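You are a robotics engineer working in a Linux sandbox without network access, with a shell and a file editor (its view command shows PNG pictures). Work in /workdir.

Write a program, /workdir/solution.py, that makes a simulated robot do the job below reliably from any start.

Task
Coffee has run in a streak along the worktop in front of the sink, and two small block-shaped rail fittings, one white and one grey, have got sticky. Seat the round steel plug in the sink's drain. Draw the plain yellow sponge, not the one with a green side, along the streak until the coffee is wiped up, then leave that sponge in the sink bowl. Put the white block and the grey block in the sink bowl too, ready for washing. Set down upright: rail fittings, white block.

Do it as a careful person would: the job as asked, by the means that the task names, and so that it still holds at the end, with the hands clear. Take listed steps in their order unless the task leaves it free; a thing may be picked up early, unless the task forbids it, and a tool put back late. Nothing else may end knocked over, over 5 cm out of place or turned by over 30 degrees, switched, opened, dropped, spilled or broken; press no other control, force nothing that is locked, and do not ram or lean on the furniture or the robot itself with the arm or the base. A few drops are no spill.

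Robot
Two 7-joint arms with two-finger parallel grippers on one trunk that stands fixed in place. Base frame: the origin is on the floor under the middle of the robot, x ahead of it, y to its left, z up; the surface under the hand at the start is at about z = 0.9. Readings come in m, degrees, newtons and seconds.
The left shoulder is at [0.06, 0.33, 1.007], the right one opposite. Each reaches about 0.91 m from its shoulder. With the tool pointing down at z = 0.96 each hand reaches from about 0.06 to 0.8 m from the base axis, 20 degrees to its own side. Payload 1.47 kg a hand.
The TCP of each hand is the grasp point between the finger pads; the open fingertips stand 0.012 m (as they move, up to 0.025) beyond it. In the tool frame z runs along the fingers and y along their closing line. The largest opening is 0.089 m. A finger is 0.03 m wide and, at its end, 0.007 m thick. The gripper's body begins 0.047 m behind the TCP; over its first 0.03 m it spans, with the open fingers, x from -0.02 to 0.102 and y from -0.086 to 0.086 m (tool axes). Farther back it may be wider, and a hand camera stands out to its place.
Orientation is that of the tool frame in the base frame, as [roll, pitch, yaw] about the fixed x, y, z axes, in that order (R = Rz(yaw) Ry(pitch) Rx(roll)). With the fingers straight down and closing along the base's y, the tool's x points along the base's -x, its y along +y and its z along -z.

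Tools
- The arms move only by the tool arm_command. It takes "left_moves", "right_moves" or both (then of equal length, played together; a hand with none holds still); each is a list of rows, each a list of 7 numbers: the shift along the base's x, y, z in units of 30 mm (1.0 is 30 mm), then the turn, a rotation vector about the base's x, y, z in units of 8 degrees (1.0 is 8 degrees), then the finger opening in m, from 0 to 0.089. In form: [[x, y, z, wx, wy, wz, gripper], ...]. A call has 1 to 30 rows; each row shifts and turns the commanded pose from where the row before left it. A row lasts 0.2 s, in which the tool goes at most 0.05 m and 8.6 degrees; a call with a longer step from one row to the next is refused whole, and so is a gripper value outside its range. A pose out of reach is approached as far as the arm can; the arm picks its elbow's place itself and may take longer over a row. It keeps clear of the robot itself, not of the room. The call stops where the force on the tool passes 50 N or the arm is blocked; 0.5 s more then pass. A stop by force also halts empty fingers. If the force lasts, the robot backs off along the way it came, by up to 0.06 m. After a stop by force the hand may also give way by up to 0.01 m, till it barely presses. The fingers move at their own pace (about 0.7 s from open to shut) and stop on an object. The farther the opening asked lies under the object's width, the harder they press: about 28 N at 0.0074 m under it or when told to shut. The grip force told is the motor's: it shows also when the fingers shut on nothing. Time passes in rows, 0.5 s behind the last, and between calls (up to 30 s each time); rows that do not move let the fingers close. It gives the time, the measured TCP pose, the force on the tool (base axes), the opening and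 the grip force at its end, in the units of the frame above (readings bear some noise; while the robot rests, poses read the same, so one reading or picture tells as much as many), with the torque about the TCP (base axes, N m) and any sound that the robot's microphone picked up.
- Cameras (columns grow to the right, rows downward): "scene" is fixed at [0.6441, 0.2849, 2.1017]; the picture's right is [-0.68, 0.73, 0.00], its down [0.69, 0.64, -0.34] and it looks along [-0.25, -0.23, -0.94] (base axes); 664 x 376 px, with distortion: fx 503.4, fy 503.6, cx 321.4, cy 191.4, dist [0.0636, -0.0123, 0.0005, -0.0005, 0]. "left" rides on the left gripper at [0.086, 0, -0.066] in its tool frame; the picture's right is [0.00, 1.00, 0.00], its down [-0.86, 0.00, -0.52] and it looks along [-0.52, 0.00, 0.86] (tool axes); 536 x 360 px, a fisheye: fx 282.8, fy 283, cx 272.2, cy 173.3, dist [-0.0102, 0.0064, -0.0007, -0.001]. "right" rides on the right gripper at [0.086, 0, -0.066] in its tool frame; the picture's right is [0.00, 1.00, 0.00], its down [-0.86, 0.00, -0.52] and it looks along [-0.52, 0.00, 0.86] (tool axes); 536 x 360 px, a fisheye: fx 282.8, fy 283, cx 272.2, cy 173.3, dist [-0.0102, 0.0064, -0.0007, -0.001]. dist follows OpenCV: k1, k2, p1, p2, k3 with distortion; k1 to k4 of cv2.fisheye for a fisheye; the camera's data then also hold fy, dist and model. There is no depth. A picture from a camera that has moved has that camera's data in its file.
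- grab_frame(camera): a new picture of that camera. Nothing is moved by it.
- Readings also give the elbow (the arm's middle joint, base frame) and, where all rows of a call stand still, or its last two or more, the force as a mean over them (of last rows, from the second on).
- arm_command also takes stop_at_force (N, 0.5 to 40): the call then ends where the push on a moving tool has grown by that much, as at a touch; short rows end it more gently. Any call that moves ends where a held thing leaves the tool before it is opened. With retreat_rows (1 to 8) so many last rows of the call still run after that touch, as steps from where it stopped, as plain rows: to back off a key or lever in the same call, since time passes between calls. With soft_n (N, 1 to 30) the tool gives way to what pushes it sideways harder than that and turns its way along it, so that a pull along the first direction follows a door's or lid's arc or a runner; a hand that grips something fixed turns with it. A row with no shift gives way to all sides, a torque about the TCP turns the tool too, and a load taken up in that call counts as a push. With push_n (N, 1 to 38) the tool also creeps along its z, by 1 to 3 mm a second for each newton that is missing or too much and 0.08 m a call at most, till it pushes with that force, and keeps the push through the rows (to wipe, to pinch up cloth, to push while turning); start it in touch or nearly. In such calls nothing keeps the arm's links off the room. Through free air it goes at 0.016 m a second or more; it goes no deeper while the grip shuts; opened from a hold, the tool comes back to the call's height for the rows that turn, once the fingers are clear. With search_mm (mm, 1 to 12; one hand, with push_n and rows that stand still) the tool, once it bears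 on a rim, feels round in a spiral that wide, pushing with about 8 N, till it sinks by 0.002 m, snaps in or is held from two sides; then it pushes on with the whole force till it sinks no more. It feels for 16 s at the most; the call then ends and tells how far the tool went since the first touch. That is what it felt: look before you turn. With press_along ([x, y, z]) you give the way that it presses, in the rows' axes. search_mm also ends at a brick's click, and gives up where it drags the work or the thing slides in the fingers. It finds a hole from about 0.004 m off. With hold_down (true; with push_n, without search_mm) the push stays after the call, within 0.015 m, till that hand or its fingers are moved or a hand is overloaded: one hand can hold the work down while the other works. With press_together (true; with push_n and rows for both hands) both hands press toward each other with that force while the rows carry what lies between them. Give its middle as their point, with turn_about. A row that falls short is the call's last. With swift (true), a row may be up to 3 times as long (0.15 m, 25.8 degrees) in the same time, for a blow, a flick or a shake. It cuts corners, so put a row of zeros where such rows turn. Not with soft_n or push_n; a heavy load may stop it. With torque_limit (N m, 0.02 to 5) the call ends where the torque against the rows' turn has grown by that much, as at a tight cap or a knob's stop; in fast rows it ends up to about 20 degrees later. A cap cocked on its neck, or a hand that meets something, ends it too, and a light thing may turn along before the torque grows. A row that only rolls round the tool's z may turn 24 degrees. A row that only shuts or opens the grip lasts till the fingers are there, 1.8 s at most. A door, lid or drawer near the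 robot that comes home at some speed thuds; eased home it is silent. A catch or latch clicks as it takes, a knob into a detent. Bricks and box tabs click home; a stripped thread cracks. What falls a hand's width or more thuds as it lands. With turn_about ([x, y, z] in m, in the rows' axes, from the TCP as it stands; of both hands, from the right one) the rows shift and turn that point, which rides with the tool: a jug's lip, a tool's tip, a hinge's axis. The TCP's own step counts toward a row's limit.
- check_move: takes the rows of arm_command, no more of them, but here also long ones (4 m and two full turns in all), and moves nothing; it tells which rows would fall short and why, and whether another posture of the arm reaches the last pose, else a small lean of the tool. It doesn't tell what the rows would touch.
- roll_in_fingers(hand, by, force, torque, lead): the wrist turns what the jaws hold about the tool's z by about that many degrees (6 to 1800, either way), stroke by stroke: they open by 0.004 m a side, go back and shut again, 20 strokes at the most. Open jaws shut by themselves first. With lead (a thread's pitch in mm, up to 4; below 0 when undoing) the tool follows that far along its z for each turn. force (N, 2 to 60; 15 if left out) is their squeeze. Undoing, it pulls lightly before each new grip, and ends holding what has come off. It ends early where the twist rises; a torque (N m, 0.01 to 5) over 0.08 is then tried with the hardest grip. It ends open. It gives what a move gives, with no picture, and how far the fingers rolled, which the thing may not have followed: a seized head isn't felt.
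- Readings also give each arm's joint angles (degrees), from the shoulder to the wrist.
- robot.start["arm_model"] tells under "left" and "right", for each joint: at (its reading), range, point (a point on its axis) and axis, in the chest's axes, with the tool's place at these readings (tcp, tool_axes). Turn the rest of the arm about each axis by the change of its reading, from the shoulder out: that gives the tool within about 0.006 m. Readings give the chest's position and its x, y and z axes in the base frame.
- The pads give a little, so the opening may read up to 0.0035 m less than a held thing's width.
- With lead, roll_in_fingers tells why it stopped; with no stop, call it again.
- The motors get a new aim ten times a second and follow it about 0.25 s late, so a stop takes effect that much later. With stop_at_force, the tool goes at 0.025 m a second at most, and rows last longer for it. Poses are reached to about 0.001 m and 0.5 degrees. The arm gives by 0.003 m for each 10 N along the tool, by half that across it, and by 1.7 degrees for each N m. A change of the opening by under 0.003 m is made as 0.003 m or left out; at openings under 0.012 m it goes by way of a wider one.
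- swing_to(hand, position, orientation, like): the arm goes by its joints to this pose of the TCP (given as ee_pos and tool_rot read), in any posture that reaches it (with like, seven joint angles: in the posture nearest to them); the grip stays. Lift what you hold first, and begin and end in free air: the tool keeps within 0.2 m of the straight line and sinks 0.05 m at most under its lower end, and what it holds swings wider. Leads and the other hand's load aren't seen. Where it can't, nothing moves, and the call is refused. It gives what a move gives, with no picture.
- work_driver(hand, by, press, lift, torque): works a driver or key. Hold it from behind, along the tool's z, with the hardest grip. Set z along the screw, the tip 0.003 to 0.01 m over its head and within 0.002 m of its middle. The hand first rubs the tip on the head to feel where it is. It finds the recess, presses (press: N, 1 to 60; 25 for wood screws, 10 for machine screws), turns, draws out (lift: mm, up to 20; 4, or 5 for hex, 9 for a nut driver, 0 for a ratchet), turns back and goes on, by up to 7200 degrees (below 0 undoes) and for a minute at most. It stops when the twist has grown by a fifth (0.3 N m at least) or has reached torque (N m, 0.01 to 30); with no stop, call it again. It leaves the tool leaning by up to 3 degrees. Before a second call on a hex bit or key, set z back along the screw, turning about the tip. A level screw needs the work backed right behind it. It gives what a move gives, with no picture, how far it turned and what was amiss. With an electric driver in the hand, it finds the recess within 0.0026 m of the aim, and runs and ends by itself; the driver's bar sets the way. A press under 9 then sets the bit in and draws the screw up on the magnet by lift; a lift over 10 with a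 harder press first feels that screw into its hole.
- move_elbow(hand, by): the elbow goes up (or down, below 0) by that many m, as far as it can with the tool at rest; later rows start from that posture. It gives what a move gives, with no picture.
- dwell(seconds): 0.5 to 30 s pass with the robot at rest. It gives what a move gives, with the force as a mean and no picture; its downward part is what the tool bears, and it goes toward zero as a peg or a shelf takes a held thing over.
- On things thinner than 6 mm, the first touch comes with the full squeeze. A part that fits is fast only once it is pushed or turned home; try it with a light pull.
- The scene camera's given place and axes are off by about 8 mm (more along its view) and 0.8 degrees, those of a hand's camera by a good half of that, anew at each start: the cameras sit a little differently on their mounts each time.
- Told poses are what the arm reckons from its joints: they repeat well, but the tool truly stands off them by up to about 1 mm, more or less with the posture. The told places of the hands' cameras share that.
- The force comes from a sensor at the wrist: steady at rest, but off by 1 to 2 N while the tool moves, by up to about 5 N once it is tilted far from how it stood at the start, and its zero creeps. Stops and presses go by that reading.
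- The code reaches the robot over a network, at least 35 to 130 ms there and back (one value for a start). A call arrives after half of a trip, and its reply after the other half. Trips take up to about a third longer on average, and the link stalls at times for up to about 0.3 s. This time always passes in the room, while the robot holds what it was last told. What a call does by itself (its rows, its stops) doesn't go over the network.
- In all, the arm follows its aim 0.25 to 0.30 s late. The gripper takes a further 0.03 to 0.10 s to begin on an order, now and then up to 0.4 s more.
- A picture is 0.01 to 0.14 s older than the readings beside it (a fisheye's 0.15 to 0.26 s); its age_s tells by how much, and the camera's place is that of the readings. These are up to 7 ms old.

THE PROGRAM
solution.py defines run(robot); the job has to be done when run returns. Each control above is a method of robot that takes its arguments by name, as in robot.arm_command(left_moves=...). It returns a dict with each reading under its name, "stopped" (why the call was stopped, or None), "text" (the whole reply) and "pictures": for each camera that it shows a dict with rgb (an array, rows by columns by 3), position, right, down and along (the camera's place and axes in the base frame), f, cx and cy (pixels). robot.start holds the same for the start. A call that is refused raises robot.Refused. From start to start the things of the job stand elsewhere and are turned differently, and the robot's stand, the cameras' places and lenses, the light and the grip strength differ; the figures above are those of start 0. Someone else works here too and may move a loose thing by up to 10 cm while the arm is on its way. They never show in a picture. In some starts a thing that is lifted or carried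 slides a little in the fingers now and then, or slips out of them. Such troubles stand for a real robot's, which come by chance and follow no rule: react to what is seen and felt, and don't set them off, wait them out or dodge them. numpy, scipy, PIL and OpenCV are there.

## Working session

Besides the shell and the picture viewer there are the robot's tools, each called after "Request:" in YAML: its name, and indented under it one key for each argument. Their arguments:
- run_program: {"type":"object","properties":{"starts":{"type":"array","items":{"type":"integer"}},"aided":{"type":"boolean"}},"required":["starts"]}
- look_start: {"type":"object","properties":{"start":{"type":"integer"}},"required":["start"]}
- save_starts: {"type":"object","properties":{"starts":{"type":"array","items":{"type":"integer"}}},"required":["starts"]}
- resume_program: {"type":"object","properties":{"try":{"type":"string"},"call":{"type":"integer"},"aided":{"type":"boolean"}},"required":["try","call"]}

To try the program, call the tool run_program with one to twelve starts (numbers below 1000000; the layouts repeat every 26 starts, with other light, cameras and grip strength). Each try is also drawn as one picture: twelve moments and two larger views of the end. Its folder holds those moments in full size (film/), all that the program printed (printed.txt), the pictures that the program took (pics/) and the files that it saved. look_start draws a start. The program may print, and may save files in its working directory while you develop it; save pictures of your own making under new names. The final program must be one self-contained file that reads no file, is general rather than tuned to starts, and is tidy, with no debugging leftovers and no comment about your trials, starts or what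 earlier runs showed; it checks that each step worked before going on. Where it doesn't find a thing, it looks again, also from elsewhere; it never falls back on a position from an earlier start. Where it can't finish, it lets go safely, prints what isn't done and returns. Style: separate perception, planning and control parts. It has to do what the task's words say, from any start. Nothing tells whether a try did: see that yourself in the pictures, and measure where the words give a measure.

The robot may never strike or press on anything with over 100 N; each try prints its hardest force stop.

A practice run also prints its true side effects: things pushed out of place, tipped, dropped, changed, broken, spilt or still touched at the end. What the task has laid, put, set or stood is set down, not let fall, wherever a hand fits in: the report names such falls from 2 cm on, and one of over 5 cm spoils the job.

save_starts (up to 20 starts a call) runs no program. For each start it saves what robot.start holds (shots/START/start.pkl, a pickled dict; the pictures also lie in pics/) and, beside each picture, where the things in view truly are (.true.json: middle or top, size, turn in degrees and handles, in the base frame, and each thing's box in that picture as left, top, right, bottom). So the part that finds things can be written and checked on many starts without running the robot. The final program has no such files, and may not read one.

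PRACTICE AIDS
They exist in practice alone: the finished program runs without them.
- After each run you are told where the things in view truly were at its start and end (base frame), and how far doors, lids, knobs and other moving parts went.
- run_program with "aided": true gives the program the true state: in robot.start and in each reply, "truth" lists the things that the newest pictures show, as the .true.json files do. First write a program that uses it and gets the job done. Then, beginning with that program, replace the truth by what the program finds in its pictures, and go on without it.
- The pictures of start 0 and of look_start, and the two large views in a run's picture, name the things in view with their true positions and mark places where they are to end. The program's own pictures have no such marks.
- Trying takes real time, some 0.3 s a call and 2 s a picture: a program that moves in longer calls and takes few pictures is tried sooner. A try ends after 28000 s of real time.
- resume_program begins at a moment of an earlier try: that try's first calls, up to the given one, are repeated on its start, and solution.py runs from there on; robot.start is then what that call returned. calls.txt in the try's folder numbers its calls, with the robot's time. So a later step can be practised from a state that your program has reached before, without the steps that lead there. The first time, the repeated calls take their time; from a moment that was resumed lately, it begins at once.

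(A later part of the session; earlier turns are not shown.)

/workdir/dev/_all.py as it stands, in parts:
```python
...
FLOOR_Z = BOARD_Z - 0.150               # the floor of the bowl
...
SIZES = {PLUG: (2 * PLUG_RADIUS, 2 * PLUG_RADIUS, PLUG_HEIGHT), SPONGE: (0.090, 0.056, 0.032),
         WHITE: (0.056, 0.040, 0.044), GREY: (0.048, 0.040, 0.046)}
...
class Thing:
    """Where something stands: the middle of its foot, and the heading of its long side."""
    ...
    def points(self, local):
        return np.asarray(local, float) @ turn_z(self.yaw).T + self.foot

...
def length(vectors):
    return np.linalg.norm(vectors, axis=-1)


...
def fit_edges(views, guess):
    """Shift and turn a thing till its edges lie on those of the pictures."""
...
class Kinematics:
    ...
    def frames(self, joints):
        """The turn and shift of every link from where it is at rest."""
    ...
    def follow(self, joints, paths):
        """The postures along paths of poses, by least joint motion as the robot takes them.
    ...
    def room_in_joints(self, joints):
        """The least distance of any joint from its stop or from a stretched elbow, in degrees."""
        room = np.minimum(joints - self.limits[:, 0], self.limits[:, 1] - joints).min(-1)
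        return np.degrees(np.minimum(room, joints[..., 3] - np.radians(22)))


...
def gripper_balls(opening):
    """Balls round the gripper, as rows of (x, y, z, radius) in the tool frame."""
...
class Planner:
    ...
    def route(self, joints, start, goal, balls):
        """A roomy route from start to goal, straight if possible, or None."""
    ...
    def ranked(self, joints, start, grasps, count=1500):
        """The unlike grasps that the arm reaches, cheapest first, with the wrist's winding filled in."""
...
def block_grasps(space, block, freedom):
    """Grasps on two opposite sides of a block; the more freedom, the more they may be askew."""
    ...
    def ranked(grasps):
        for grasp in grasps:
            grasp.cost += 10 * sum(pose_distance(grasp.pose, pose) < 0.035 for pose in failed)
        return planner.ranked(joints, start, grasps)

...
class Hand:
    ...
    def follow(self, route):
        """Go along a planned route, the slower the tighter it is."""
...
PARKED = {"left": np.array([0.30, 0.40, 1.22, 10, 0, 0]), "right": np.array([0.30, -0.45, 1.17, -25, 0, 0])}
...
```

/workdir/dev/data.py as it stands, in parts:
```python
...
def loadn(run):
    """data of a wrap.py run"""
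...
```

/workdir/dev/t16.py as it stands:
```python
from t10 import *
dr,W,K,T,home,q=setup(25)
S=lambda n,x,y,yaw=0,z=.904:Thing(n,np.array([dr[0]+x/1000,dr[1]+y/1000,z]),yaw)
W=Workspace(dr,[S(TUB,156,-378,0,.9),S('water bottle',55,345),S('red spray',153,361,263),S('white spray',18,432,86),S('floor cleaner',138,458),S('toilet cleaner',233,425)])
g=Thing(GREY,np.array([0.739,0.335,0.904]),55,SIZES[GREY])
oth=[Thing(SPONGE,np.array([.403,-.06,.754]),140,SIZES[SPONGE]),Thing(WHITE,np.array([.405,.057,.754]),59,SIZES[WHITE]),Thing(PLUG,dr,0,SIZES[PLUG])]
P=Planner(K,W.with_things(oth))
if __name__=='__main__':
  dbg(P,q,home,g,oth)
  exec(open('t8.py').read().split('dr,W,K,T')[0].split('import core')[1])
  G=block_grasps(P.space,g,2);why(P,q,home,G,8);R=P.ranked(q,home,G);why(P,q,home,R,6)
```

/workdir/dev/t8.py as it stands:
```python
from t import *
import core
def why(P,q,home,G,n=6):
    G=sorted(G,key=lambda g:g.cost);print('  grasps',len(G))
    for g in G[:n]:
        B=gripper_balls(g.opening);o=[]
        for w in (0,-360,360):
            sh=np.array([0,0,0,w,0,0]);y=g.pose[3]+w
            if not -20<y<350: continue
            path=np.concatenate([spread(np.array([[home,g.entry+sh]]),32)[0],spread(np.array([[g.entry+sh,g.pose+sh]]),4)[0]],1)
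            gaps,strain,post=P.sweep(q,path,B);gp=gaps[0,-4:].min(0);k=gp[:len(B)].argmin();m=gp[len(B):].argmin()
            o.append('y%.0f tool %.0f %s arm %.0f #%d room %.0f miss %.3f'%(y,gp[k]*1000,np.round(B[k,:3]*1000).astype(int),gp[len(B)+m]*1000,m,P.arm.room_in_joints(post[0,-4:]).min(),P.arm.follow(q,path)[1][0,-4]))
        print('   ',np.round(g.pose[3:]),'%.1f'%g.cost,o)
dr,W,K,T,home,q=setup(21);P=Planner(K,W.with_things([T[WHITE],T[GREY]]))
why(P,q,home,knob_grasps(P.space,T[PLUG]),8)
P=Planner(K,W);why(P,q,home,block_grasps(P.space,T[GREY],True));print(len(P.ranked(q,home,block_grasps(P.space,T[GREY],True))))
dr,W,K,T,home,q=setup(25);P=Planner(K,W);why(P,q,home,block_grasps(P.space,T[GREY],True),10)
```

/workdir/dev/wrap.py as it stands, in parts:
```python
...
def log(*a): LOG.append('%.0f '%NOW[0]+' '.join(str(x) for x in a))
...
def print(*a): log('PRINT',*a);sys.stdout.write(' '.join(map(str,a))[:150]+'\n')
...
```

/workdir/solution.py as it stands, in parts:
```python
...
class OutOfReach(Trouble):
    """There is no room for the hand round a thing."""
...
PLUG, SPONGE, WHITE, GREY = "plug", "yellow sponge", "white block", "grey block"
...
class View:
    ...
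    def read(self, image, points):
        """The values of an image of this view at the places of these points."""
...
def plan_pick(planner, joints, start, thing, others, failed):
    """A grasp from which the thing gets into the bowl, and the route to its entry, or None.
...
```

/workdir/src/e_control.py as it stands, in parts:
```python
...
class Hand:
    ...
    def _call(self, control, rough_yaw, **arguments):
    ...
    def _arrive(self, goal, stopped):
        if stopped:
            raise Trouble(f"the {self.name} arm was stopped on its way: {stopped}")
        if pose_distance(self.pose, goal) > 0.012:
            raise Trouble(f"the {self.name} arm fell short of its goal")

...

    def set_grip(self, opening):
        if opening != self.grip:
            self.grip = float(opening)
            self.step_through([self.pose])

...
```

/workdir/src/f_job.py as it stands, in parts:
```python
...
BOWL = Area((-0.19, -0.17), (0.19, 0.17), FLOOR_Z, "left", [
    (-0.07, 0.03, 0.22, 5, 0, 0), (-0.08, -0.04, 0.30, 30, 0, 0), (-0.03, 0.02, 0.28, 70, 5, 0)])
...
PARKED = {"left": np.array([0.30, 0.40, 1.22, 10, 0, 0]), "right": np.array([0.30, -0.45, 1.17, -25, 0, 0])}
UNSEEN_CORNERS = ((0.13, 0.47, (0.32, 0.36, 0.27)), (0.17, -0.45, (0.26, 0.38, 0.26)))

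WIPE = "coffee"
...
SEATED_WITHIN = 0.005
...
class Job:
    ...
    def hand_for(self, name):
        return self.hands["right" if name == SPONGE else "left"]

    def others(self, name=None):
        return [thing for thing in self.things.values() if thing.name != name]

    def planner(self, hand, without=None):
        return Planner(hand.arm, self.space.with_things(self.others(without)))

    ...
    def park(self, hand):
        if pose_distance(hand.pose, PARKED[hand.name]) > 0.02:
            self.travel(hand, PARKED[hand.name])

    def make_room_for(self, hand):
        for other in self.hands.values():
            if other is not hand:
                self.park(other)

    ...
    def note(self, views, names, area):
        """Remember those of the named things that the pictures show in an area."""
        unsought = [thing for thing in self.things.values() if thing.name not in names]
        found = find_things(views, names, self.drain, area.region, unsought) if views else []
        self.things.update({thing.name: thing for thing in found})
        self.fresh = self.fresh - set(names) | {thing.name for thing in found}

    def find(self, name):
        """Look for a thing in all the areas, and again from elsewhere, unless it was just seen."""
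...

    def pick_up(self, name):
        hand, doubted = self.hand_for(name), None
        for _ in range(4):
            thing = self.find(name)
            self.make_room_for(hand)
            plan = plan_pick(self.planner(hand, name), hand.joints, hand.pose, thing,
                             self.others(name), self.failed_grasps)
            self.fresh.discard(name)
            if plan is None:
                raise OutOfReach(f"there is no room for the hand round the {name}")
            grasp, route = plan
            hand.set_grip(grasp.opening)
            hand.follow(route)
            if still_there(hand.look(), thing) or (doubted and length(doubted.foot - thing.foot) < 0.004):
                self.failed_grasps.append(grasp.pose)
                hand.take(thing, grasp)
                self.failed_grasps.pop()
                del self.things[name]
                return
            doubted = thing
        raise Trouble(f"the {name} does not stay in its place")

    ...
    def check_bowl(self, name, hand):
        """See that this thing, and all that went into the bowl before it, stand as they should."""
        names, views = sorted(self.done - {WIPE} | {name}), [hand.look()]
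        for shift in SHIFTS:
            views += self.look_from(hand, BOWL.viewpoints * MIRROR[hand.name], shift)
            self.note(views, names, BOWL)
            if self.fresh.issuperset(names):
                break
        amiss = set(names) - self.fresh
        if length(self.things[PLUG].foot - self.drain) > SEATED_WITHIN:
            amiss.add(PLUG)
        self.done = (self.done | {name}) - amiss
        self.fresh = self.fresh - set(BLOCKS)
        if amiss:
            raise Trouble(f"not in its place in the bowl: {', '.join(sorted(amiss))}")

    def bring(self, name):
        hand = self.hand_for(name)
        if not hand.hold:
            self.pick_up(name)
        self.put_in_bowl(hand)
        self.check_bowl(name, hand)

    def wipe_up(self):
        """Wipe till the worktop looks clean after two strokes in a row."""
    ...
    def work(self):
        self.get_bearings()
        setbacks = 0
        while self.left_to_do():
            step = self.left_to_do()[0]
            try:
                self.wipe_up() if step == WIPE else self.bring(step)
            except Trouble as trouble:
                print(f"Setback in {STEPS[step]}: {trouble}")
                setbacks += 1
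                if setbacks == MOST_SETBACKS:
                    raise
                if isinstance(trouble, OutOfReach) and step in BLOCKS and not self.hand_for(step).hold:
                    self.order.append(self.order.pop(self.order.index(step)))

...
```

```bash
cd /workdir/dev; cat t.py t10.py t17.py core.py mc.py; grep -n "elbow" ../runs/00[345]_start25/calls.txt | head
```

```text
from core import *
import time
def true_standing(y0):
    T=lambda n,x,y,yaw=0,z=0.904:Thing(n,np.array([x,y+y0+0.001,z]),yaw)
    return [T('water bottle',.538,.344),T('red spray',.635,.358,-98),T('white spray',.5,.431,88),T('floor cleaner',.621,.453),T('toilet cleaner',.715,.423),T('washing tub',.64,-.379,0,0.9)]
def setup(s):
    th=truth(s);d=start(s);dr=np.array(th['sink drain']['top']);W=Workspace(dr,true_standing(dr[1]));K=kin(d,'left')
    mk=lambda n,m:Thing(m,np.array(th[n]['centre'][:2]+[.904]),th[n]['yaw'],SIZES[m])
    T={PLUG:mk('sink plug',PLUG),WHITE:mk('rail bracket',WHITE),GREY:mk('rail end block',GREY)}
    home=np.r_[dr,0,0,0]+DRAINBOARD.viewpoints[-1];q=Planner(K,W).route(K.rest,np.r_[K.tcp,0,0,0],home,gripper_balls(.089)).joints
    return dr,W,K,T,home,q
def one(dr,W,K,T,home,q,n):
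    t0=time.time();others=[t for k,t in T.items() if k!=n];P=Planner(K,W.with_things(others))
    plan=plan_pick(P,q,home,T[n],others,[])
    if not plan: return None,'%s FAIL %.0fs'%(n[:3],time.time()-t0)
    g,r=plan;h=Hold(T[n],g);on=P.check(r.joints,[g.entry,g.pose],gripper_balls(g.opening));aw=P.check(on.joints,g.way_out,h.balls);pl,r2=plan_put(P,aw.joints,g.way_out[-1],h,others)
    return h.thing_at(pl.pose),'%s c%.1f %s sk%.0f clr%s %.0fs'%(n[:3],g.cost,np.round(g.pose[3:]).astype(int),wrap(g.pose[3]-T[n].yaw,90) if n!=PLUG else 0,[int(x.clearance.min()*1000) for x in(r,on,aw,r2)],time.time()-t0)
if __name__=='__main__':
  for s in map(int,sys.argv[1:]):
    dr,W,K,T,home,q=setup(s);o=[]
    for n in (PLUG,WHITE,GREY):
        t,m=one(dr,W,K,T,home,q,n);o.append(m)
        if t: T[n]=t
        if n==PLUG: T[SPONGE]=Thing(SPONGE,dr+[-.08,-.06,0],0,SIZES[SPONGE])
    print(s,' | '.join(o),flush=True)
from t import *
def dbg(P,q,home,thing,others,n=12):
    space=P.space
    for freedom in range(3):
        G=block_grasps(space,thing,freedom);R=P.ranked(q,home,G);print('freedom',freedom,len(G),len(R),R and '%.1f'%R[0].cost)
    around=Planner(P.arm,space.with_things([thing]))
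    for g in R[:n]:
        hold,balls=Hold(thing,g),gripper_balls(g.opening)
        there=around.route(q,home,g.entry,balls)
        onto=there and P.check(there.joints,[g.entry,g.pose],balls)
        away=onto and plan_way_out(P,onto.joints,hold)
        put=away and plan_put(P,away.joints,away.poses[-1],hold,others)
        print(np.round(g.pose[3:]),'sk %.0f c%.1f'%(wrap(g.pose[3]-thing.yaw,90),g.cost),away and np.round(away.poses[-1,:3]-g.pose[:3],3),[x and '%.0f'%(x.clearance.min()*1000) for x in (there,onto,away)],bool(put))
if __name__=='__main__':
    dr,W,K,T,home,q=setup(3)
    print(T[GREY].foot,dr)
    g=Thing(GREY,np.array([0.62,0.158,0.904]),126,SIZES[GREY])
    oth=[Thing(SPONGE,np.array([.563,-.113,.754]),50,SIZES[SPONGE]),Thing(WHITE,np.array([.405,.009,.754]),57,SIZES[WHITE]),Thing(PLUG,dr,0,SIZES[PLUG])]
    P=Planner(K,W.with_things(oth));dbg(P,q,home,g,oth)
from t16 import *
def swivel(q,amount):
    for i in range(20):
        turns,shifts=K.frames(q[None]);tcp=turns[:,6]@K.tcp+shifts[:,6];piv=(turns@K.points[...,None])[...,0]+shifts;ax=(turns@K.axes[...,None])[...,0]
        J=np.concatenate([np.cross(ax,tcp[:,None]-piv),ax],-1)[0].T;n=np.linalg.svd(J)[2][-1];n*=np.sign(n[2])
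        q=K.follow(q+n*amount/20,home[None,None])[0][0,0]
    return q
if __name__=='__main__':
  G=block_grasps(P.space,g,2)
  for a in (-.9,-.6,-.3,0,.3,.6,.9):
    qq=swivel(q,a);R=P.ranked(qq,home,[replace(x) for x in G]);tu,sh=K.frames(qq)
    print(a,np.round(np.degrees(qq)),np.round(tu[3]@K.points[3]+sh[3],2),len(R),['%.1f'%r.cost for r in R[:3]],R and np.round(R[0].pose[3:]))
import sys,glob; sys.path.insert(0,'/workdir/dev')
exec(compile(''.join(open(f).read() for f in sorted(glob.glob('/workdir/src/*.py'))),'/workdir/dev/_all.py','exec'))
open('/workdir/dev/_all.py','w').write(''.join(open(f).read() for f in sorted(glob.glob('/workdir/src/*.py'))))
import pickle,json
def start(s): return pickle.load(open(f'/workdir/shots/{s}/start.pkl','rb'))
def truth(s):
    th={}
    for c in ['scene','left','right']:
        for t in json.load(open(f'/workdir/shots/{s}/pics/000_{c}.true.json'))['things']: th[t['name']]=t
    return th
def true_standing(y0):
    T=lambda n,x,y,yaw=0,z=0.904:Thing(n,np.array([x,y+y0+0.001,z]),yaw)
    return [T('water bottle',.538,.344),T('red spray',.635,.358,-98),T('white spray',.5,.436,98),T('floor cleaner',.632,.453),T('toilet cleaner',.715,.423),T('washing tub',.64,-.375,0,0.9)]
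def kin(d,h): return Kinematics(d['arm_model'][h],np.array(d['chest position']),d['chest axes'])
from t import *
# usage: mc.py seed n mode ; mode noise|move
seed,n,mode=int(sys.argv[1]),int(sys.argv[2]),sys.argv[3]
rng=np.random.default_rng(seed)
lay=[int(a) for a in sys.argv[4:]] or list(range(26))
for i in range(n):
    s=lay[i%len(lay)] if mode=='noise' else rng.choice(lay)
    dr,W,K,T,home,q=setup(s)
    if mode=='noise':
        name=GREY;T[name].foot[:2]+=rng.normal(0,.001,2);T[name].yaw+=rng.normal(0,1.5)
        st=true_standing(dr[1])
        for b in st: b.foot[:2]+=rng.normal(0,.0015,2);b.yaw+=rng.normal(0,3)
        W=Workspace(dr,st)
    else:
        name=[PLUG,WHITE,GREY][i%3]
        while True:
            a=rng.uniform(0,6.283);t=replace(T[name],foot=T[name].foot+rng.uniform(.03,.1)*np.array([np.cos(a),np.sin(a),0]))
            rest=[x for k,x in T.items() if k!=name and list(T).index(k)>list(T).index(name)]
            P=t.points(lattice([-.5,0,.5],[-.5,0,.5],[.5,1])*t.size)*[1,1,1]+[0,0,.02]
            if (inside_bowl(P-dr)<-.002).all() and (P[:,0]-dr[0]>SINK_LOW[0]).all() and W.with_things([replace(x,size=(*x.size[:2],.1)) for x in rest]).distance(P).min()>.01: break
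        T[name]=t
    if name!=PLUG: T[PLUG]=replace(T[PLUG],foot=dr);T[SPONGE]=Thing(SPONGE,dr+[rng.choice([-.08,.08]),-.06,0],50,SIZES[SPONGE])
    if name==GREY: T[WHITE]=replace(T[WHITE],foot=dr+[rng.choice([-.08,.1]),.06,0])
    t,m=one(dr,W,K,T,home,q,name)
    print(s,np.round((T[name].foot-dr)[:2]*1000).astype(int),int(T[name].yaw),m,flush=True)
```

```bash
cd /workdir/dev; cat > t19.py <<'E'
from t16 import *
def elbow(K,q):
    tu,sh=K.frames(q);return tu[3]@K.points[3]+sh[3]
def move_elbow(K,q,pose,by):
    z0=elbow(K,q)[2]
    for i in range(200):
        turns,shifts=K.frames(q[None]);tcp=turns[:,6]@K.tcp+shifts[:,6];piv=(turns@K.points[...,None])[...,0]+shifts;ax=(turns@K.axes[...,None])[...,0]
        J=np.concatenate([np.cross(ax,tcp[:,None]-piv),ax],-1)[0].T;n=np.linalg.svd(J)[2][-1]
        c=[K.follow(q+s*n*0.02,pose[None,None])[0][0,0] for s in(1,-1)];z=[elbow(K,x)[2]*np.sign(by) for x in c];k=np.argmax(z)
        if z[k]<=elbow(K,q)[2]*np.sign(by) or K.room_in_joints(c[k])<3: break
        q=c[k]
        if abs(elbow(K,q)[2]-z0)>=abs(by): break
    return q
if __name__=='__main__':
  G=block_grasps(P.space,g,2)
  for nm,pose in (('home',home),('park',PARKED['left'])):
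    qq=P.route(q,home,pose,gripper_balls(.089)).joints if nm!='home' else q
    for by in (0,0.2,-0.02,-0.03,-0.05):
        if by: qq=move_elbow(K,qq,pose,by)
        R=P.ranked(qq,pose,[replace(x) for x in G])
        print(nm,by,np.round(np.degrees(qq)),np.round(elbow(K,qq),3),len(R),['%.1f'%r.cost for r in R[:3]],R and np.round(R[0].pose[3:]),flush=True)
E
OMP_NUM_THREADS=1 python3 t19.py; grep -n "left_joint\|left_elbow" ../runs/016_start155/calls.txt | head -3; sed -n 175,200p ../runs/016_start155/calls.txt | cut -c1-220
```

```text
home 0 [  63.  -44.  -21.  115.  -15.  106. -132.] [1.000e-03 4.870e-01 1.253e+00] 3 ['11.1', '11.3', '15.8'] [34. 10.  8.]
home 0.2 [  21.  -38.    0.  116.    0.  103. -154.] [-0.072  0.38   1.269] 11 ['9.5', '9.7', '10.2'] [38. 10.  8.]
home -0.02 [ -14.  -42.   18.  115.   12.  105. -172.] [-0.09   0.276  1.258] 6 ['10.7', '11.2', '11.5'] [41.  5.  0.]
home -0.03 [ -14.  -42.   18.  115.   12.  105. -172.] [-0.09   0.276  1.258] 6 ['10.7', '11.2', '11.5'] [41.  5.  0.]
home -0.05 [ -14.  -42.   18.  115.   12.  105. -172.] [-0.09   0.276  1.258] 6 ['10.7', '11.2', '11.5'] [41.  5.  0.]
park 0 [  59.  -50.  -30.  102.  -26.  121. -145.] [-0.018  0.509  1.232] 2 ['12.2', '14.0'] [38. 10.  8.]
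park 0.2 [  14.  -37.  -15.  104.  -10.  111. -172.] [-0.067  0.375  1.272] 9 ['9.3', '9.4', '10.2'] [38. 10.  8.]
park -0.02 [  42.  -43.  -26.  103.  -20.  116. -156.] [-0.049  0.459  1.252] 5 ['10.1', '10.4', '14.3'] [34. 10.  8.]
park -0.03 [  65.  -52.  -30.  102.  -28.  123. -141.] [-1.000e-03  5.270e-01  1.222e+00] 0 [] []
park -0.05 [  94.  -66.  -27.   98.  -38.  138. -118.] [0.103 0.575 1.171] 0 [] []
175 272.0 s dwell
176 272.1 s grab_frame
177 274.9 s arm_command
178 275.9 s dwell
179 276.0 s grab_frame
180 278.6 s arm_command
181 279.7 s dwell
182 279.8 s grab_frame
183 288.4 s arm_command
184 289.4 s dwell
185 289.5 s grab_frame
186 290.9 s arm_command
187 292.0 s dwell
188 292.1 s grab_frame
189 293.7 s arm_command
190 294.7 s dwell
191 294.8 s grab_frame
192 296.8 s arm_command
193 297.9 s dwell
194 298.0 s grab_frame
195 299.8 s arm_command
196 300.9 s dwell
197 300.9 s grab_frame
198 310.0 s arm_command
199 311.1 s dwell
200 311.1 s grab_frame
```

```bash
cd /workdir; python3 - <<'E'
import re
p='src/e_control.py';s=open(p).read()
s=s.replace('''    def set_grip(self, opening):
''','''    def move_elbow(self, rise):
        self._arrive(self.pose, self._call(self.robot.move_elbow, self.pose[3], hand=self.name, by=rise))

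    def set_grip(self, opening):
''')
open(p,'w').write(s)
p='src/f_job.py';s=open(p).read()
old=s[s.index('    def pick_up(self, name):'):s.index('            hand.set_grip(grasp.opening)')]
new='''    def plan_to_pick(self, hand, thing):
        """A grasp and the route to it. Where there is none, the elbow is tried higher and lower."""
        self.make_room_for(hand)
        for rise in ELBOW_RISES:
            if rise:
                self.park(hand)
                hand.move_elbow(rise)
            plan = plan_pick(self.planner(hand, thing.name), hand.joints, hand.pose, thing,
                             self.others(thing.name), self.failed_grasps)
            if plan:
                return plan
        raise OutOfReach(f"there is no room for the hand round the {thing.name}")

    def pick_up(self, name):
        hand, doubted = self.hand_for(name), None
        for _ in range(4):
            thing = self.find(name)
            self.fresh.discard(name)
            grasp, route = self.plan_to_pick(hand, thing)
'''
s=s.replace(old,new)
s=s.replace('''UNSEEN_CORNERS =''','''ELBOW_RISES = (0, 0.20, -0.04)
UNSEEN_CORNERS =''')
open(p,'w').write(s)
E
cat src/*.py dev/wrap.py > solution.py; python3 -c "import ast;ast.parse(open('solution.py').read())"; sed -n 165,200p src/f_job.py
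```

```text
        return self.things[name]

    def look_for_stain(self, brownness):
        """The stained points of the worktop, from the first viewpoint that shows it."""
        hand = self.hands["right"]
        for shift in SHIFTS:
            for view in self.look_from(hand, [STAIN_VIEWPOINT], shift):
                stain = find_stain(view, self.drain, brownness)
                if stain is not None:
                    return stain
        raise Trouble("the worktop before the sink is not in sight")

    # ---- handling things

    def plan_to_pick(self, hand, thing):
        """A grasp and the route to it. Where there is none, the elbow is tried higher and lower."""
        self.make_room_for(hand)
        for rise in ELBOW_RISES:
            if rise:
                self.park(hand)
                hand.move_elbow(rise)
            plan = plan_pick(self.planner(hand, thing.name), hand.joints, hand.pose, thing,
                             self.others(thing.name), self.failed_grasps)
            if plan:
                return plan
        raise OutOfReach(f"there is no room for the hand round the {thing.name}")

    def pick_up(self, name):
        hand, doubted = self.hand_for(name), None
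        for _ in range(4):
            thing = self.find(name)
            self.fresh.discard(name)
            grasp, route = self.plan_to_pick(hand, thing)
            hand.set_grip(grasp.opening)
            hand.follow(route)
            if still_there(hand.look(), thing) or (doubted and length(doubted.foot - thing.foot) < 0.004):
```

Request:
run_program:
  starts: [181,207]
  aided: true

```text
start 181: the program ran to its end; ended at 354 s after 207 calls; force stops 0; side effects: none; picture: runs/017_start181/film.png
truly, at the start (base frame, m): sink plug middle [0.345, 0.228, 0.912], turned -90.0 degrees; sink drain top [0.485, -0.001, 0.754], turned -90.0 degrees; yellow sponge middle [0.44, -0.29, 0.916]; sink bowl top [0.485, -0.001, 0.754], turned -90.0 degrees; rail bracket middle [0.439, 0.234, 0.926], turned 163.0 degrees; rail end block middle [0.737, 0.336, 0.927], turned 57.0 degrees; lid middle [0.538, 0.344, 1.153], turned -76.0 degrees; ironing water bottle middle [0.538, 0.344, 1.031], turned -76.0 degrees; white edging strip middle [0.288, 0.318, 0.906], turned -75.0 degrees; nail brush middle [0.26, -0.29, 0.917], turned -75.0 degrees; white edging strip middle [0.335, 0.359, 0.906], turned -66.0 degrees; degreaser spray trigger middle [0.631, 0.327, 1.099], turned to -0.0 degrees (shut 0.0, open 24.0); limescale spray trigger middle [0.495, 0.472, 1.129], turned to -0.0 degrees (shut 0.0, open 24.0); limescale spray middle [0.5, 0.436, 1.036], turned -82.0 degrees; white edging strip middle [0.366, 0.421, 0.906], turned -66.0 degrees; sink tap lever middle [0.668, 0.151, 0.992], turned to -0.0 degrees (shut 0.0, open 60.0)
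truly, at the end (base frame, m): sink plug middle [0.486, -0.002, 0.762], turned -90.0 degrees; sink drain top [0.485, -0.001, 0.754], turned -90.0 degrees; yellow sponge middle [0.405, -0.064, 0.77]; sink bowl top [0.485, -0.001, 0.754], turned -90.0 degrees; rail bracket middle [0.404, 0.059, 0.776], turned -137.0 degrees; rail end block middle [0.591, -0.001, 0.777], turned 5.0 degrees; lid middle [0.538, 0.344, 1.153], turned -76.0 degrees; sponge middle [0.3, -0.5, 0.916]; nail brush middle [0.26, -0.29, 0.917], turned -75.0 degrees; limescale spray middle [0.5, 0.436, 1.036], turned -82.0 degrees; white edging strip middle [0.335, 0.359, 0.906], turned -66.0 degrees; white edging strip middle [0.366, 0.421, 0.906], turned -66.0 degrees; ironing water bottle middle [0.538, 0.344, 1.031], turned -76.0 degrees; white edging strip middle [0.288, 0.318, 0.906], turned -75.0 degrees; tap aerator middle [0.31, -0.65, 0.908], turned -90.0 degrees; ultrasonic bath time button middle [0.402, -0.7, 0.946], slid to -0.0 (shut 0.0, open 0.003)
truly, parts that move: degreaser spray trigger turns from 0 (shut) to 24 (open) degrees: -0 at the start, -0 to -0 on the way, -0 at the end; limescale spray trigger turns from 0 (shut) to 24 (open) degrees: -0 at the start, -0 to -0 on the way, -0 at the end; sink tap lever turns from 0 (shut) to 60 (open) degrees: -0 at the start, -0 to -0 on the way, -0 at the end; crank washer crank turns from 0 (shut) to 360 (open) degrees: 0 at the start, 0 to 0 on the way, 0 at the end; ultrasonic bath time button slides from 0 (shut) to 3 (open) mm: -0 at the start, -0 to -0 on the way, -0 at the end; ultrasonic bath lid turns from 0 (shut) to 105 (open) degrees: -0 at the start, -0 to -0 on the way, -0 at the end; white sink drawer slides from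 0 (shut) to 330 (open) mm: 0 at the start, 0 to 0 on the way, 0 at the end

start 207: the program ran to its end; ended at 354 s after 208 calls; force stops 0; side effects: none; picture: runs/017_start207/film.png
truly, at the start (base frame, m): sink plug middle [0.345, 0.228, 0.912], turned -90.0 degrees; sink drain top [0.485, -0.001, 0.754], turned -90.0 degrees; yellow sponge middle [0.44, -0.29, 0.916]; sink bowl top [0.485, -0.001, 0.754], turned -90.0 degrees; rail bracket middle [0.439, 0.234, 0.926], turned 163.0 degrees; rail end block middle [0.737, 0.336, 0.927], turned 57.0 degrees; lid middle [0.538, 0.344, 1.153], turned -76.0 degrees; ironing water bottle middle [0.538, 0.344, 1.031], turned -76.0 degrees; white edging strip middle [0.288, 0.317, 0.906], turned -75.0 degrees; nail brush middle [0.26, -0.29, 0.917], turned -75.0 degrees; white edging strip middle [0.335, 0.358, 0.906], turned -66.0 degrees; degreaser spray trigger middle [0.631, 0.327, 1.099], turned to -0.0 degrees (shut 0.0, open 24.0); limescale spray trigger middle [0.495, 0.472, 1.129], turned to -0.0 degrees (shut 0.0, open 24.0); limescale spray middle [0.5, 0.436, 1.036], turned -82.0 degrees; white edging strip middle [0.366, 0.421, 0.906], turned -66.0 degrees; sink tap lever middle [0.668, 0.151, 0.992], turned to -0.0 degrees (shut 0.0, open 60.0)
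truly, at the end (base frame, m): sink plug middle [0.486, -0.001, 0.762], turned -90.0 degrees; sink drain top [0.485, -0.001, 0.754], turned -90.0 degrees; yellow sponge middle [0.405, -0.064, 0.77]; sink bowl top [0.485, -0.001, 0.754], turned -90.0 degrees; rail bracket middle [0.405, 0.059, 0.776], turned -120.0 degrees; rail end block middle [0.594, 0.001, 0.777], turned 4.0 degrees; lid middle [0.538, 0.344, 1.153], turned -76.0 degrees; sponge middle [0.3, -0.5, 0.916]; limescale spray middle [0.5, 0.436, 1.036], turned -82.0 degrees; nail brush middle [0.26, -0.29, 0.917], turned -75.0 degrees; white edging strip middle [0.335, 0.358, 0.906], turned -66.0 degrees; white edging strip middle [0.366, 0.421, 0.906], turned -66.0 degrees; ironing water bottle middle [0.538, 0.344, 1.031], turned -76.0 degrees; white edging strip middle [0.288, 0.317, 0.906], turned -75.0 degrees; tap aerator middle [0.31, -0.65, 0.908], turned -90.0 degrees; ultrasonic bath time button middle [0.402, -0.7, 0.946], slid to -0.0 (shut 0.0, open 0.003)
truly, parts that move: degreaser spray trigger turns from 0 (shut) to 24 (open) degrees: -0 at the start, -0 to -0 on the way, -0 at the end; limescale spray trigger turns from 0 (shut) to 24 (open) degrees: -0 at the start, -0 to -0 on the way, -0 at the end; sink tap lever turns from 0 (shut) to 60 (open) degrees: -0 at the start, -0 to -0 on the way, -0 at the end; crank washer crank turns from 0 (shut) to 360 (open) degrees: 0 at the start, 0 to 0 on the way, 0 at the end; ultrasonic bath time button slides from 0 (shut) to 3 (open) mm: -0 at the start, -0 to -0 on the way, -0 at the end; white sink drawer slides from 0 (shut) to 330 (open) mm: 0 at the start, 0 to 0 on the way, 0 at the end; ultrasonic bath lid turns from 0 (shut)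 to 105 (open) degrees: -0 at the start, -0 to -0 on the way, -0 at the end
```

```bash
cd /workdir; for s in 181 207; do tail -12 runs/017_start$s/log.txt | cut -c1-200; grep -n elbow runs/017_start$s/calls.txt; done
```

```text
233 pick white block ([0.439, 0.234, 0.942, 72.453, 0.0, 0.0], 'c0.6 op0.078 clr0.030')
241   entry True white [0.44, 0.234, 0.904] y163 s0.86 err[1, 0]
249   took op 0.0556 short 0.0005 call 150
256   release at [0.406, 0.058, 0.792, 132.6, -0.0, 0.0] op 0.0556 call 152 F 27.5 dz 0.0006
274 found 4 ['plug', 'white', 'yello'] plug [0.487, -0.002, 0.754] y0 s0.78 err[1, 0] | white [0.404, 0.059, 0.754] y43 s0.76 err[0, 0] | yello [0.405, -0.063, 0.754] y126 s0.77 err[0, 1]
294 found 5 ['grey '] grey  [0.739, 0.337, 0.904] y56 s0.67 err[2, 1]
294 pick grey block ([0.73, 0.328, 0.949, 35.164, 10.0, 8.0], 'c13.1 op0.068 clr0.012')
313   entry True grey  [0.736, 0.335, 0.904] y58 s0.79 err[-1, -1]
321   took op 0.0399 short 0.0004 call 189
333   release at [0.572, -0.003, 0.797, 5.3, 10.6, 0.1] op 0.0399 call 192 F 27.8 dz -0.0016
349 found 4 ['grey ', 'plug', 'white', 'yello'] grey  [0.591, -0.001, 0.754] y5 s0.86 err[0, 0] | plug [0.487, -0.0, 0.754] y0 s0.79 err[1, 2] | white [0.405, 0.06, 0.754] y44 s0.75 err[1, 1] | yello 
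354 end
233 pick white block ([0.439, 0.233, 0.944, -15.869, 0.0, 0.0], 'c0.6 op0.062 clr0.030')
240   entry True white [0.44, 0.234, 0.904] y163 s0.78 err[1, 0]
248   took op 0.0396 short 0.0007 call 150
256   release at [0.405, 0.058, 0.795, 59.2, -0.0, -0.1] op 0.0396 call 152 F 27.9 dz 0.0004
271 found 4 ['plug', 'white', 'yello'] plug [0.487, -0.002, 0.754] y0 s0.78 err[1, -1] | white [0.404, 0.058, 0.754] y59 s0.73 err[-1, -1] | yello [0.404, -0.063, 0.754] y125 s0.73 err[-1, 1]
290 found 5 ['grey '] grey  [0.736, 0.334, 0.904] y55 s0.69 err[-1, -2]
290 pick grey block ([0.727, 0.325, 0.949, 33.624, 10.0, 8.0], 'c9.9 op0.068 clr0.011')
312   entry True grey  [0.735, 0.334, 0.904] y56 s0.86 err[-2, -2]
321   took op 0.04 short 0.0007 call 190
333   release at [0.572, -0.002, 0.798, 3.3, 10.3, -0.1] op 0.04 call 193 F 27.6 dz -0.0017
349 found 4 ['grey ', 'plug', 'white', 'yello'] grey  [0.594, -0.0, 0.754] y3 s0.84 err[0, -1] | plug [0.486, -0.0, 0.754] y0 s0.77 err[0, 1] | white [0.405, 0.059, 0.754] y61 s0.73 err[0, 0] | yello 
354 end
```

```bash
cd /workdir; cat > dev/noplan.py <<'E'

_pp=plan_pick;_LEFT={PLUG:2,GREY:1,SPONGE:1}
def plan_pick(P,q,p,t,*a):
    log('joints',t.name,np.round(np.degrees(q)).tolist())
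    if _LEFT.get(t.name,0): _LEFT[t.name]-=1;return None
    return _pp(P,q,p,t,*a)
E
cat src/*.py dev/wrap.py dev/noplan.py > solution.py
```

```text
(no output)
```

Request:
run_program:
  starts: [233]
  aided: true

```text
start 233: the program ran to its end; ended at 339 s after 214 calls; force stops 0; side effects: none; picture: runs/018_start233/film.png
truly, at the start (base frame, m): sink plug middle [0.345, 0.228, 0.912], turned -90.0 degrees; sink drain top [0.485, -0.001, 0.754], turned -90.0 degrees; yellow sponge middle [0.44, -0.29, 0.916]; sink bowl top [0.485, -0.001, 0.754], turned -90.0 degrees; rail bracket middle [0.439, 0.234, 0.926], turned 163.0 degrees; rail end block middle [0.737, 0.336, 0.927], turned 57.0 degrees; lid middle [0.538, 0.344, 1.153], turned -76.0 degrees; nail brush middle [0.26, -0.29, 0.917], turned -75.0 degrees; limescale spray trigger middle [0.495, 0.472, 1.129], turned to -0.0 degrees (shut 0.0, open 24.0); ironing water bottle middle [0.538, 0.344, 1.031], turned -76.0 degrees; white edging strip middle [0.288, 0.318, 0.906], turned -75.0 degrees; white edging strip middle [0.335, 0.359, 0.906], turned -66.0 degrees; degreaser spray trigger middle [0.631, 0.327, 1.099], turned to -0.0 degrees (shut 0.0, open 24.0); limescale spray middle [0.5, 0.436, 1.036], turned -82.0 degrees; white edging strip middle [0.366, 0.421, 0.906], turned -66.0 degrees; crank washer crank middle [0.64, -0.401, 1.057], turned to 0.0 degrees (shut 0.0, open 360.0)
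truly, at the end (base frame, m): sink plug middle [0.486, 0.0, 0.762], turned -90.0 degrees; sink drain top [0.485, -0.001, 0.754], turned -90.0 degrees; yellow sponge middle [0.406, -0.061, 0.77]; sink bowl top [0.485, -0.001, 0.754], turned -90.0 degrees; rail bracket middle [0.403, 0.059, 0.776], turned -121.0 degrees; rail end block middle [0.591, 0.017, 0.777], turned -8.0 degrees; lid middle [0.538, 0.344, 1.153], turned -76.0 degrees; sponge middle [0.3, -0.5, 0.916]; nail brush middle [0.26, -0.29, 0.917], turned -75.0 degrees; limescale spray middle [0.5, 0.436, 1.036], turned -82.0 degrees; white edging strip middle [0.335, 0.359, 0.906], turned -66.0 degrees; white edging strip middle [0.366, 0.421, 0.906], turned -66.0 degrees; ironing water bottle middle [0.538, 0.344, 1.031], turned -76.0 degrees; white edging strip middle [0.288, 0.318, 0.906], turned -75.0 degrees; tap aerator middle [0.31, -0.65, 0.908], turned -90.0 degrees; ultrasonic bath time button middle [0.402, -0.7, 0.946], slid to -0.0 (shut 0.0, open 0.003)
truly, parts that move: limescale spray trigger turns from 0 (shut) to 24 (open) degrees: -0 at the start, -0 to -0 on the way, -0 at the end; degreaser spray trigger turns from 0 (shut) to 24 (open) degrees: -0 at the start, -0 to -0 on the way, -0 at the end; crank washer crank turns from 0 (shut) to 360 (open) degrees: 0 at the start, 0 to 0 on the way, 0 at the end; sink tap lever turns from 0 (shut) to 60 (open) degrees: -0 at the start, -0 to -0 on the way, -0 at the end; white sink drawer slides from 0 (shut) to 330 (open) mm: 0 at the start, 0 to 0 on the way, 0 at the end; ultrasonic bath time button slides from 0 (shut) to 3 (open) mm: -0 at the start, -0 to -0 on the way, -0 at the end; ultrasonic bath lid turns from 0 (shut) to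 105 (open) degrees: -0 at the start, -0 to -0 on the way, -0 at the end
```

```bash
cd /workdir; cut -c1-170 runs/018_start233/log.txt; grep -n elbow runs/018_start233/calls.txt
```

```text
58 cal [4.851e-01 4.000e-04 7.540e-01] 7 6
58 found 12 ['plug', 'white', 'grey '] plug [0.344, 0.227, 0.904] y0 s0.74 err[-1, -1] | white [0.439, 0.235, 0.904] y163 s0.75 err[0, 1] | grey  [0.736, 0.336, 0.904] y5
58 found 6 ['yello'] yello [0.439, -0.29, 0.9] y171 s0.60 err[-1, 0]
58 tub [156, -380] s0.58 wat [54, 347] 0 s0.73 red [152, 362] 264 s0.64 whi [14, 436] 90 s0.68 flo [137, 459] 0 s0.64 toi [232, 426] 0 s0.76
58 joints plug [70.0, 13.0, -29.0, 126.0, -15.0, 28.0, -126.0]
70 joints plug [11.0, -36.0, -14.0, 104.0, -8.0, 111.0, -173.0]
72 joints plug [54.0, -48.0, -29.0, 102.0, -24.0, 119.0, -148.0]
72 pick plug ([0.344, 0.227, 0.934, 15.0, 0.0, 0.0], 'c0.5 op0.044 clr0.030')
78   entry True plug [0.345, 0.23, 0.904] y0 s0.73 err[0, 2]
85   took op 0.0173 short 0.0005 call 61
92   release at [0.485, 0.001, 0.784, 14.5, 0.1, -0.4] op 0.0173 call 63 F 15.9 dz 0.0001
106 found 4 ['plug'] plug [0.489, 0.002, 0.754] y0 s0.82 err[3, 2]
113   stain 0.25 7652
113 joints yellow sponge [50.0, -23.0, -14.0, 119.0, 5.0, 94.0, -137.0]
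118 joints yellow sponge [7.0, -39.0, -18.0, 114.0, -12.0, 103.0, -166.0]
118 pick yellow sponge ([0.439, -0.29, 0.933, -8.812, 0.0, 0.0], 'c0.9 op0.080 clr0.030')
123   entry True yello [0.438, -0.289, 0.9] y170 s0.60 err[-2, 1]
131   took op 0.0429 short 0.0022 call 91
147   stain 0.06 6127
164   stain 0.06 0
181   stain 0.06 0
188   release at [0.406, -0.061, 0.79, -53.9, -0.2, -0.0] op 0.0432 call 117 F 7.8 dz 0.0011
203 found 4 ['plug', 'yello'] plug [0.487, 0.001, 0.754] y0 s0.79 err[1, 1] | yello [0.405, -0.059, 0.754] y126 s0.69 err[-1, 2]
221 found 5 ['grey ', 'white'] grey  [0.737, 0.337, 0.904] y55 s0.70 err[0, 1] | white [0.44, 0.234, 0.904] y164 s0.70 err[1, 0]
221 joints white block [76.0, -48.0, -26.0, 114.0, -20.0, 109.0, -124.0]
221 pick white block ([0.44, 0.234, 0.944, -15.994, 0.0, 0.0], 'c0.6 op0.062 clr0.030')
228   entry True white [0.441, 0.235, 0.904] y163 s0.77 err[2, 1]
236   took op 0.0397 short 0.0006 call 155
243   release at [0.404, 0.06, 0.8, 58.9, -0.1, 0.1] op 0.0397 call 157 F 20.8 dz 0.0062
257 found 4 ['plug', 'white', 'yello'] plug [0.489, 0.002, 0.754] y0 s0.82 err[3, 2] | white [0.404, 0.06, 0.754] y60 s0.71 err[1, 1] | yello [0.407, -0.059, 0.754] y126 
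273 found 5 ['grey '] grey  [0.737, 0.337, 0.904] y55 s0.68 err[0, 1]
273 joints grey block [85.0, -51.0, -29.0, 114.0, -24.0, 112.0, -119.0]
277 joints grey block [8.0, -36.0, -12.0, 104.0, -8.0, 111.0, -175.0]
277 pick grey block ([0.729, 0.329, 0.95, 37.546, 5.0, 6.0], 'c8.1 op0.065 clr0.006')
295   entry True grey  [0.735, 0.337, 0.904] y57 s0.85 err[-2, 1]
303   took op 0.0403 short 0.0010 call 196
319   release at [0.575, 0.021, 0.803, -7.4, 5.0, 0.0] op 0.04 call 199 F 21.1 dz 0.0019
333 found 4 ['grey ', 'plug', 'white', 'yello'] grey  [0.592, 0.019, 0.754] y173 s0.87 err[1, 2] | plug [0.487, 0.001, 0.754] y0 s0.80 err[1, 1] | white [0.404, 0.061, 0.
338 end
52:52 70.1 s move_elbow
53:53 71.7 s move_elbow
83:83 117.5 s move_elbow
188:188 277.3 s move_elbow
```

```bash
cd /workdir/dev; cat > t20.py <<'E'
from data import *
import sys
out=[]
for p in sorted(glob.glob('/workdir/runs/01[1-8]_*')):
    run=p.split('/')[-1]
    if not os.path.exists(p+'/data.pkl') or run[:3] in('013','014','015'): continue
    if os.path.exists(p+'/cal.pkl'): os.remove(p+'/cal.pkl')
    D,c=loadn(run)
    B=[d for d in D if 'check_bowl' in d['tag']]
    groups=[];last=-99
    for d in B:
        if d['call']-last>8 : groups.append([])
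        groups[-1].append(d);last=d['call']
    o=run+' cal%s'%np.round((c-B[0]['truth']['sink drain']['top'])[:2]*1000,1)
    for G in groups:
        T=G[-1]['truth'].get('sink plug')
        if not T: continue
        f=fit_edges([d['view'] for d in G],Thing(PLUG,np.r_[T['centre'][:2],FLOOR_Z],0,SIZES[PLUG]))
        o+=' %s%s'%(G[0]['cam'][0],np.round((f.foot-T['centre'])[:2]*1000,1))
        out.append((run,G[0]['cam'],[{k:d[k] for k in('pic','tool','balls','cam')} for d in G],[ (d['view'].position,d['view'].axes) for d in G],T['centre'],c))
    print(o,flush=True)
pickle.dump(out,open('/tmp/plugviews.pkl','wb'))
E
OMP_NUM_THREADS=1 python3 t20.py
```

```text
011_start106 cal[-0.5  0.4] l[1.4 0.9] r[0.3 1.8] l[ 0.7 -0. ] l[-0.6  0.8]
011_start107 cal[-0.5  0.4] l[ 0.  -0.9] r[0.8 2.4] l[0.8 1.8]
011_start109 cal[0.2 0.5] l[1.2 0.3] r[1.1 1.6] l[2.1 0.5] l[0.8 0.9]
011_start110 cal[-0.4 -0.3] l[ 1.5 -0.1] r[ 1.2 -1.8] l[-1.  0.] l[ 1.9 -1. ]
011_start111 cal[ 0. -0.] l[ 0.7 -1.7] r[0.7 1.7] l[ 0.8 -0.2] l[ 1.6 -1.6]
011_start115 cal[ 0.  -0.1] l[ 0.3 -0.2] r[ 0.4 -1.7] l[ 0.5 -0.9] l[ 0.2 -0.5]
011_start116 cal[-0.7  0.6] l[-0.4  0.2] r[ 0.2 -1.1] l[-0.7  0.7] l[ 0.2 -0.7]
011_start119 cal[ 0.3 -0.7] l[ 2.2 -0.6] r[0.3 0.8] l[1.  0.1] l[ 2.  -1.9]
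011_start124 cal[ 0.1 -0.2] l[ 1.6 -1. ] r[0.9 1. ] l[ 1.3 -1.3] l[ 1.7 -0.7]
011_start126 cal[-0.2 -0.3] l[ 1.6 -1.9] r[ 1.4 -1. ] l[ 1.2 -0.4] l[ 0.3 -0.4]
011_start127 cal[-0.5  0.3] l[1.  0.3] r[1.2 1.8] l[0.9 1.4] l[1.1 1.5]
011_start129 cal[-0.3 -0.3] l[ 1.4 -0.3] r[ 1. -0.] l[ 1.6 -0.5] l[0.8 0.3]Traceback (most recent call last):
  File "/workdir/dev/t20.py", line 14, in <module>
    o=run+' cal%s'%np.round((c-B[0]['truth']['sink drain']['top'])[:2]*1000,1)
                               ~^^^
IndexError: list index out of range
```

```bash
cd /workdir/dev; sed -i 's/    groups=\[\];last=-99/    if not B: continue\n    groups=[];last=-99/; s/^    if os.path.exists(p+.\/cal.pkl.): os.remove.*/    if run[:3]!="011" and os.path.exists(p+"\/cal.pkl"): os.remove(p+"\/cal.pkl")/' t20.py; OMP_NUM_THREADS=1 python3 t20.py | tail -18
```

```text
011_start106 cal[-0.5  0.4] l[1.4 0.9] r[0.3 1.8] l[ 0.7 -0. ] l[-0.6  0.8]
011_start107 cal[-0.5  0.4] l[ 0.  -0.9] r[0.8 2.4] l[0.8 1.8]
011_start109 cal[0.2 0.5] l[1.2 0.3] r[1.1 1.6] l[2.1 0.5] l[0.8 0.9]
011_start110 cal[-0.4 -0.3] l[ 1.5 -0.1] r[ 1.2 -1.8] l[-1.  0.] l[ 1.9 -1. ]
011_start111 cal[ 0. -0.] l[ 0.7 -1.7] r[0.7 1.7] l[ 0.8 -0.2] l[ 1.6 -1.6]
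011_start115 cal[ 0.  -0.1] l[ 0.3 -0.2] r[ 0.4 -1.7] l[ 0.5 -0.9] l[ 0.2 -0.5]
011_start116 cal[-0.7  0.6] l[-0.4  0.2] r[ 0.2 -1.1] l[-0.7  0.7] l[ 0.2 -0.7]
011_start119 cal[ 0.3 -0.7] l[ 2.2 -0.6] r[0.3 0.8] l[1.  0.1] l[ 2.  -1.9]
011_start124 cal[ 0.1 -0.2] l[ 1.6 -1. ] r[0.9 1. ] l[ 1.3 -1.3] l[ 1.7 -0.7]
011_start126 cal[-0.2 -0.3] l[ 1.6 -1.9] r[ 1.4 -1. ] l[ 1.2 -0.4] l[ 0.3 -0.4]
011_start127 cal[-0.5  0.3] l[1.  0.3] r[1.2 1.8] l[0.9 1.4] l[1.1 1.5]
011_start129 cal[-0.3 -0.3] l[ 1.4 -0.3] r[ 1. -0.] l[ 1.6 -0.5] l[0.8 0.3]
016_start151 cal[-0.3  0.1] l[1.4 1. ] r[ 0.5 -1.1] l[-0.4  0.7] l[1.3 1.6]
016_start155 cal[0.3 0.3] l[0.9 0.2] r[ 0.9 -1.8] l[ 2.5 -0.5] l[0.5 0.4]
017_start181 cal[-0.1 -0.2] l[ 1.2 -0.8] r[ 2.  -0.3] l[0.7 0.1] l[1.3 1.5]
017_start207 cal[-0.6 -0.5] l[ 0.3 -0.4] r[ 1.1 -0.9] l[ 1.1 -0.7] l[0.1 1.2]
018_start233 cal[0.1 1.4] l[2.7 1.8] r[1.3 1.3] l[2.7 1.7] l[1.4 1. ]
```

```bash
cd /workdir; python3 - <<'E'
p='src/f_job.py';s=open(p).read()
old=s[s.index('            self.note(views, names, BOWL)\n'):s.index('        self.done = (self.done | {name}) - amiss')]
new='''            self.note(views, names, BOWL)
            amiss = set(names) - self.fresh
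            if length(self.things[PLUG].foot - self.drain) > SEATED_WITHIN:
                amiss.add(PLUG)
            if not amiss:
                break
'''
s=s.replace(old,new)
old='''                self.wipe_up() if step == WIPE else self.bring(step)
'''
new='''                if step == WIPE:
                    self.wipe_up()
                else:
                    self.bring(step)
'''
assert old in s
s=s.replace(old,new)
open(p,'w').write(s)
E
cat src/*.py > /tmp/final.py; awk 'length>108{print FILENAME": "FNR": "length}' src/*.py; python3 - <<'E'
import ast,re,collections
s=open('/tmp/final.py').read();t=ast.parse(s)
names=collections.Counter(re.findall(r'[A-Za-z_]\w*',s))
for n in ast.walk(t):
    if isinstance(n,(ast.FunctionDef,ast.ClassDef)) and names[n.name]<2: print('unused def',n.name)
    if isinstance(n,ast.Name) and isinstance(n.ctx,ast.Store) and names[n.id]<2: print('unused',n.id,n.lineno)
    if isinstance(n,ast.Attribute) and isinstance(n.ctx,ast.Store) and names[n.attr]<2: print('unused attr',n.attr)
    if isinstance(n,ast.alias) and names[n.name]<2: print('unused import',n.name)
    if isinstance(n,ast.FunctionDef):
        body=ast.get_source_segment(s,n);c=collections.Counter(re.findall(r'[A-Za-z_]\w*',body))
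        for a in n.args.args:
            if c[a.arg]<2 and a.arg!='self': print('unused arg',n.name,a.arg)
E
python3 -m pyflakes /tmp/final.py 2>&1 | head; grep -n -i "start [0-9]\|layout\|trial\|debug\|TODO" /tmp/final.py; grep -n "# ====" -B3 /tmp/final.py | head -50
```

```text
src/d_route.py: 212: 110
unused import numpy
python3.13: No module named pyflakes
23-    """There is no room for the hand round a thing."""
24-
25-
26:# ======================================================================================
27-# Shapes of the things
28:# ======================================================================================
--
173-    on_board = ((SINK_LOW < offset[:2]) & (offset[:2] < SINK_HIGH)).all()
174-    return BOARD_Z if on_board else WORKTOP_Z
175-
176:# ======================================================================================
177-# Perception
178:# ======================================================================================
--
555-    brown = (red - blue > np.percentile((red - blue)[seen], 20) + brownness) & seen
556-    return grid[cv2.morphologyEx(brown.astype(np.uint8), cv2.MORPH_OPEN, np.ones((4, 4))) > 0]
557-
558:# ======================================================================================
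559-# Planning
560:# ======================================================================================
--
1097-    turn = -90 - hold.level[3]
1098-    return hold.poses(lattice([lane], ends, [WORKTOP_Z]), np.full(2, turn))
1099-
1100:# ======================================================================================
1101-# Control
1102:# ======================================================================================
--
1237-            self.slide_to(raised(self.pose, 0.06), step=0.015)
1238-
1239-
1240:# ======================================================================================
1241-# The job
1242:# ======================================================================================
```

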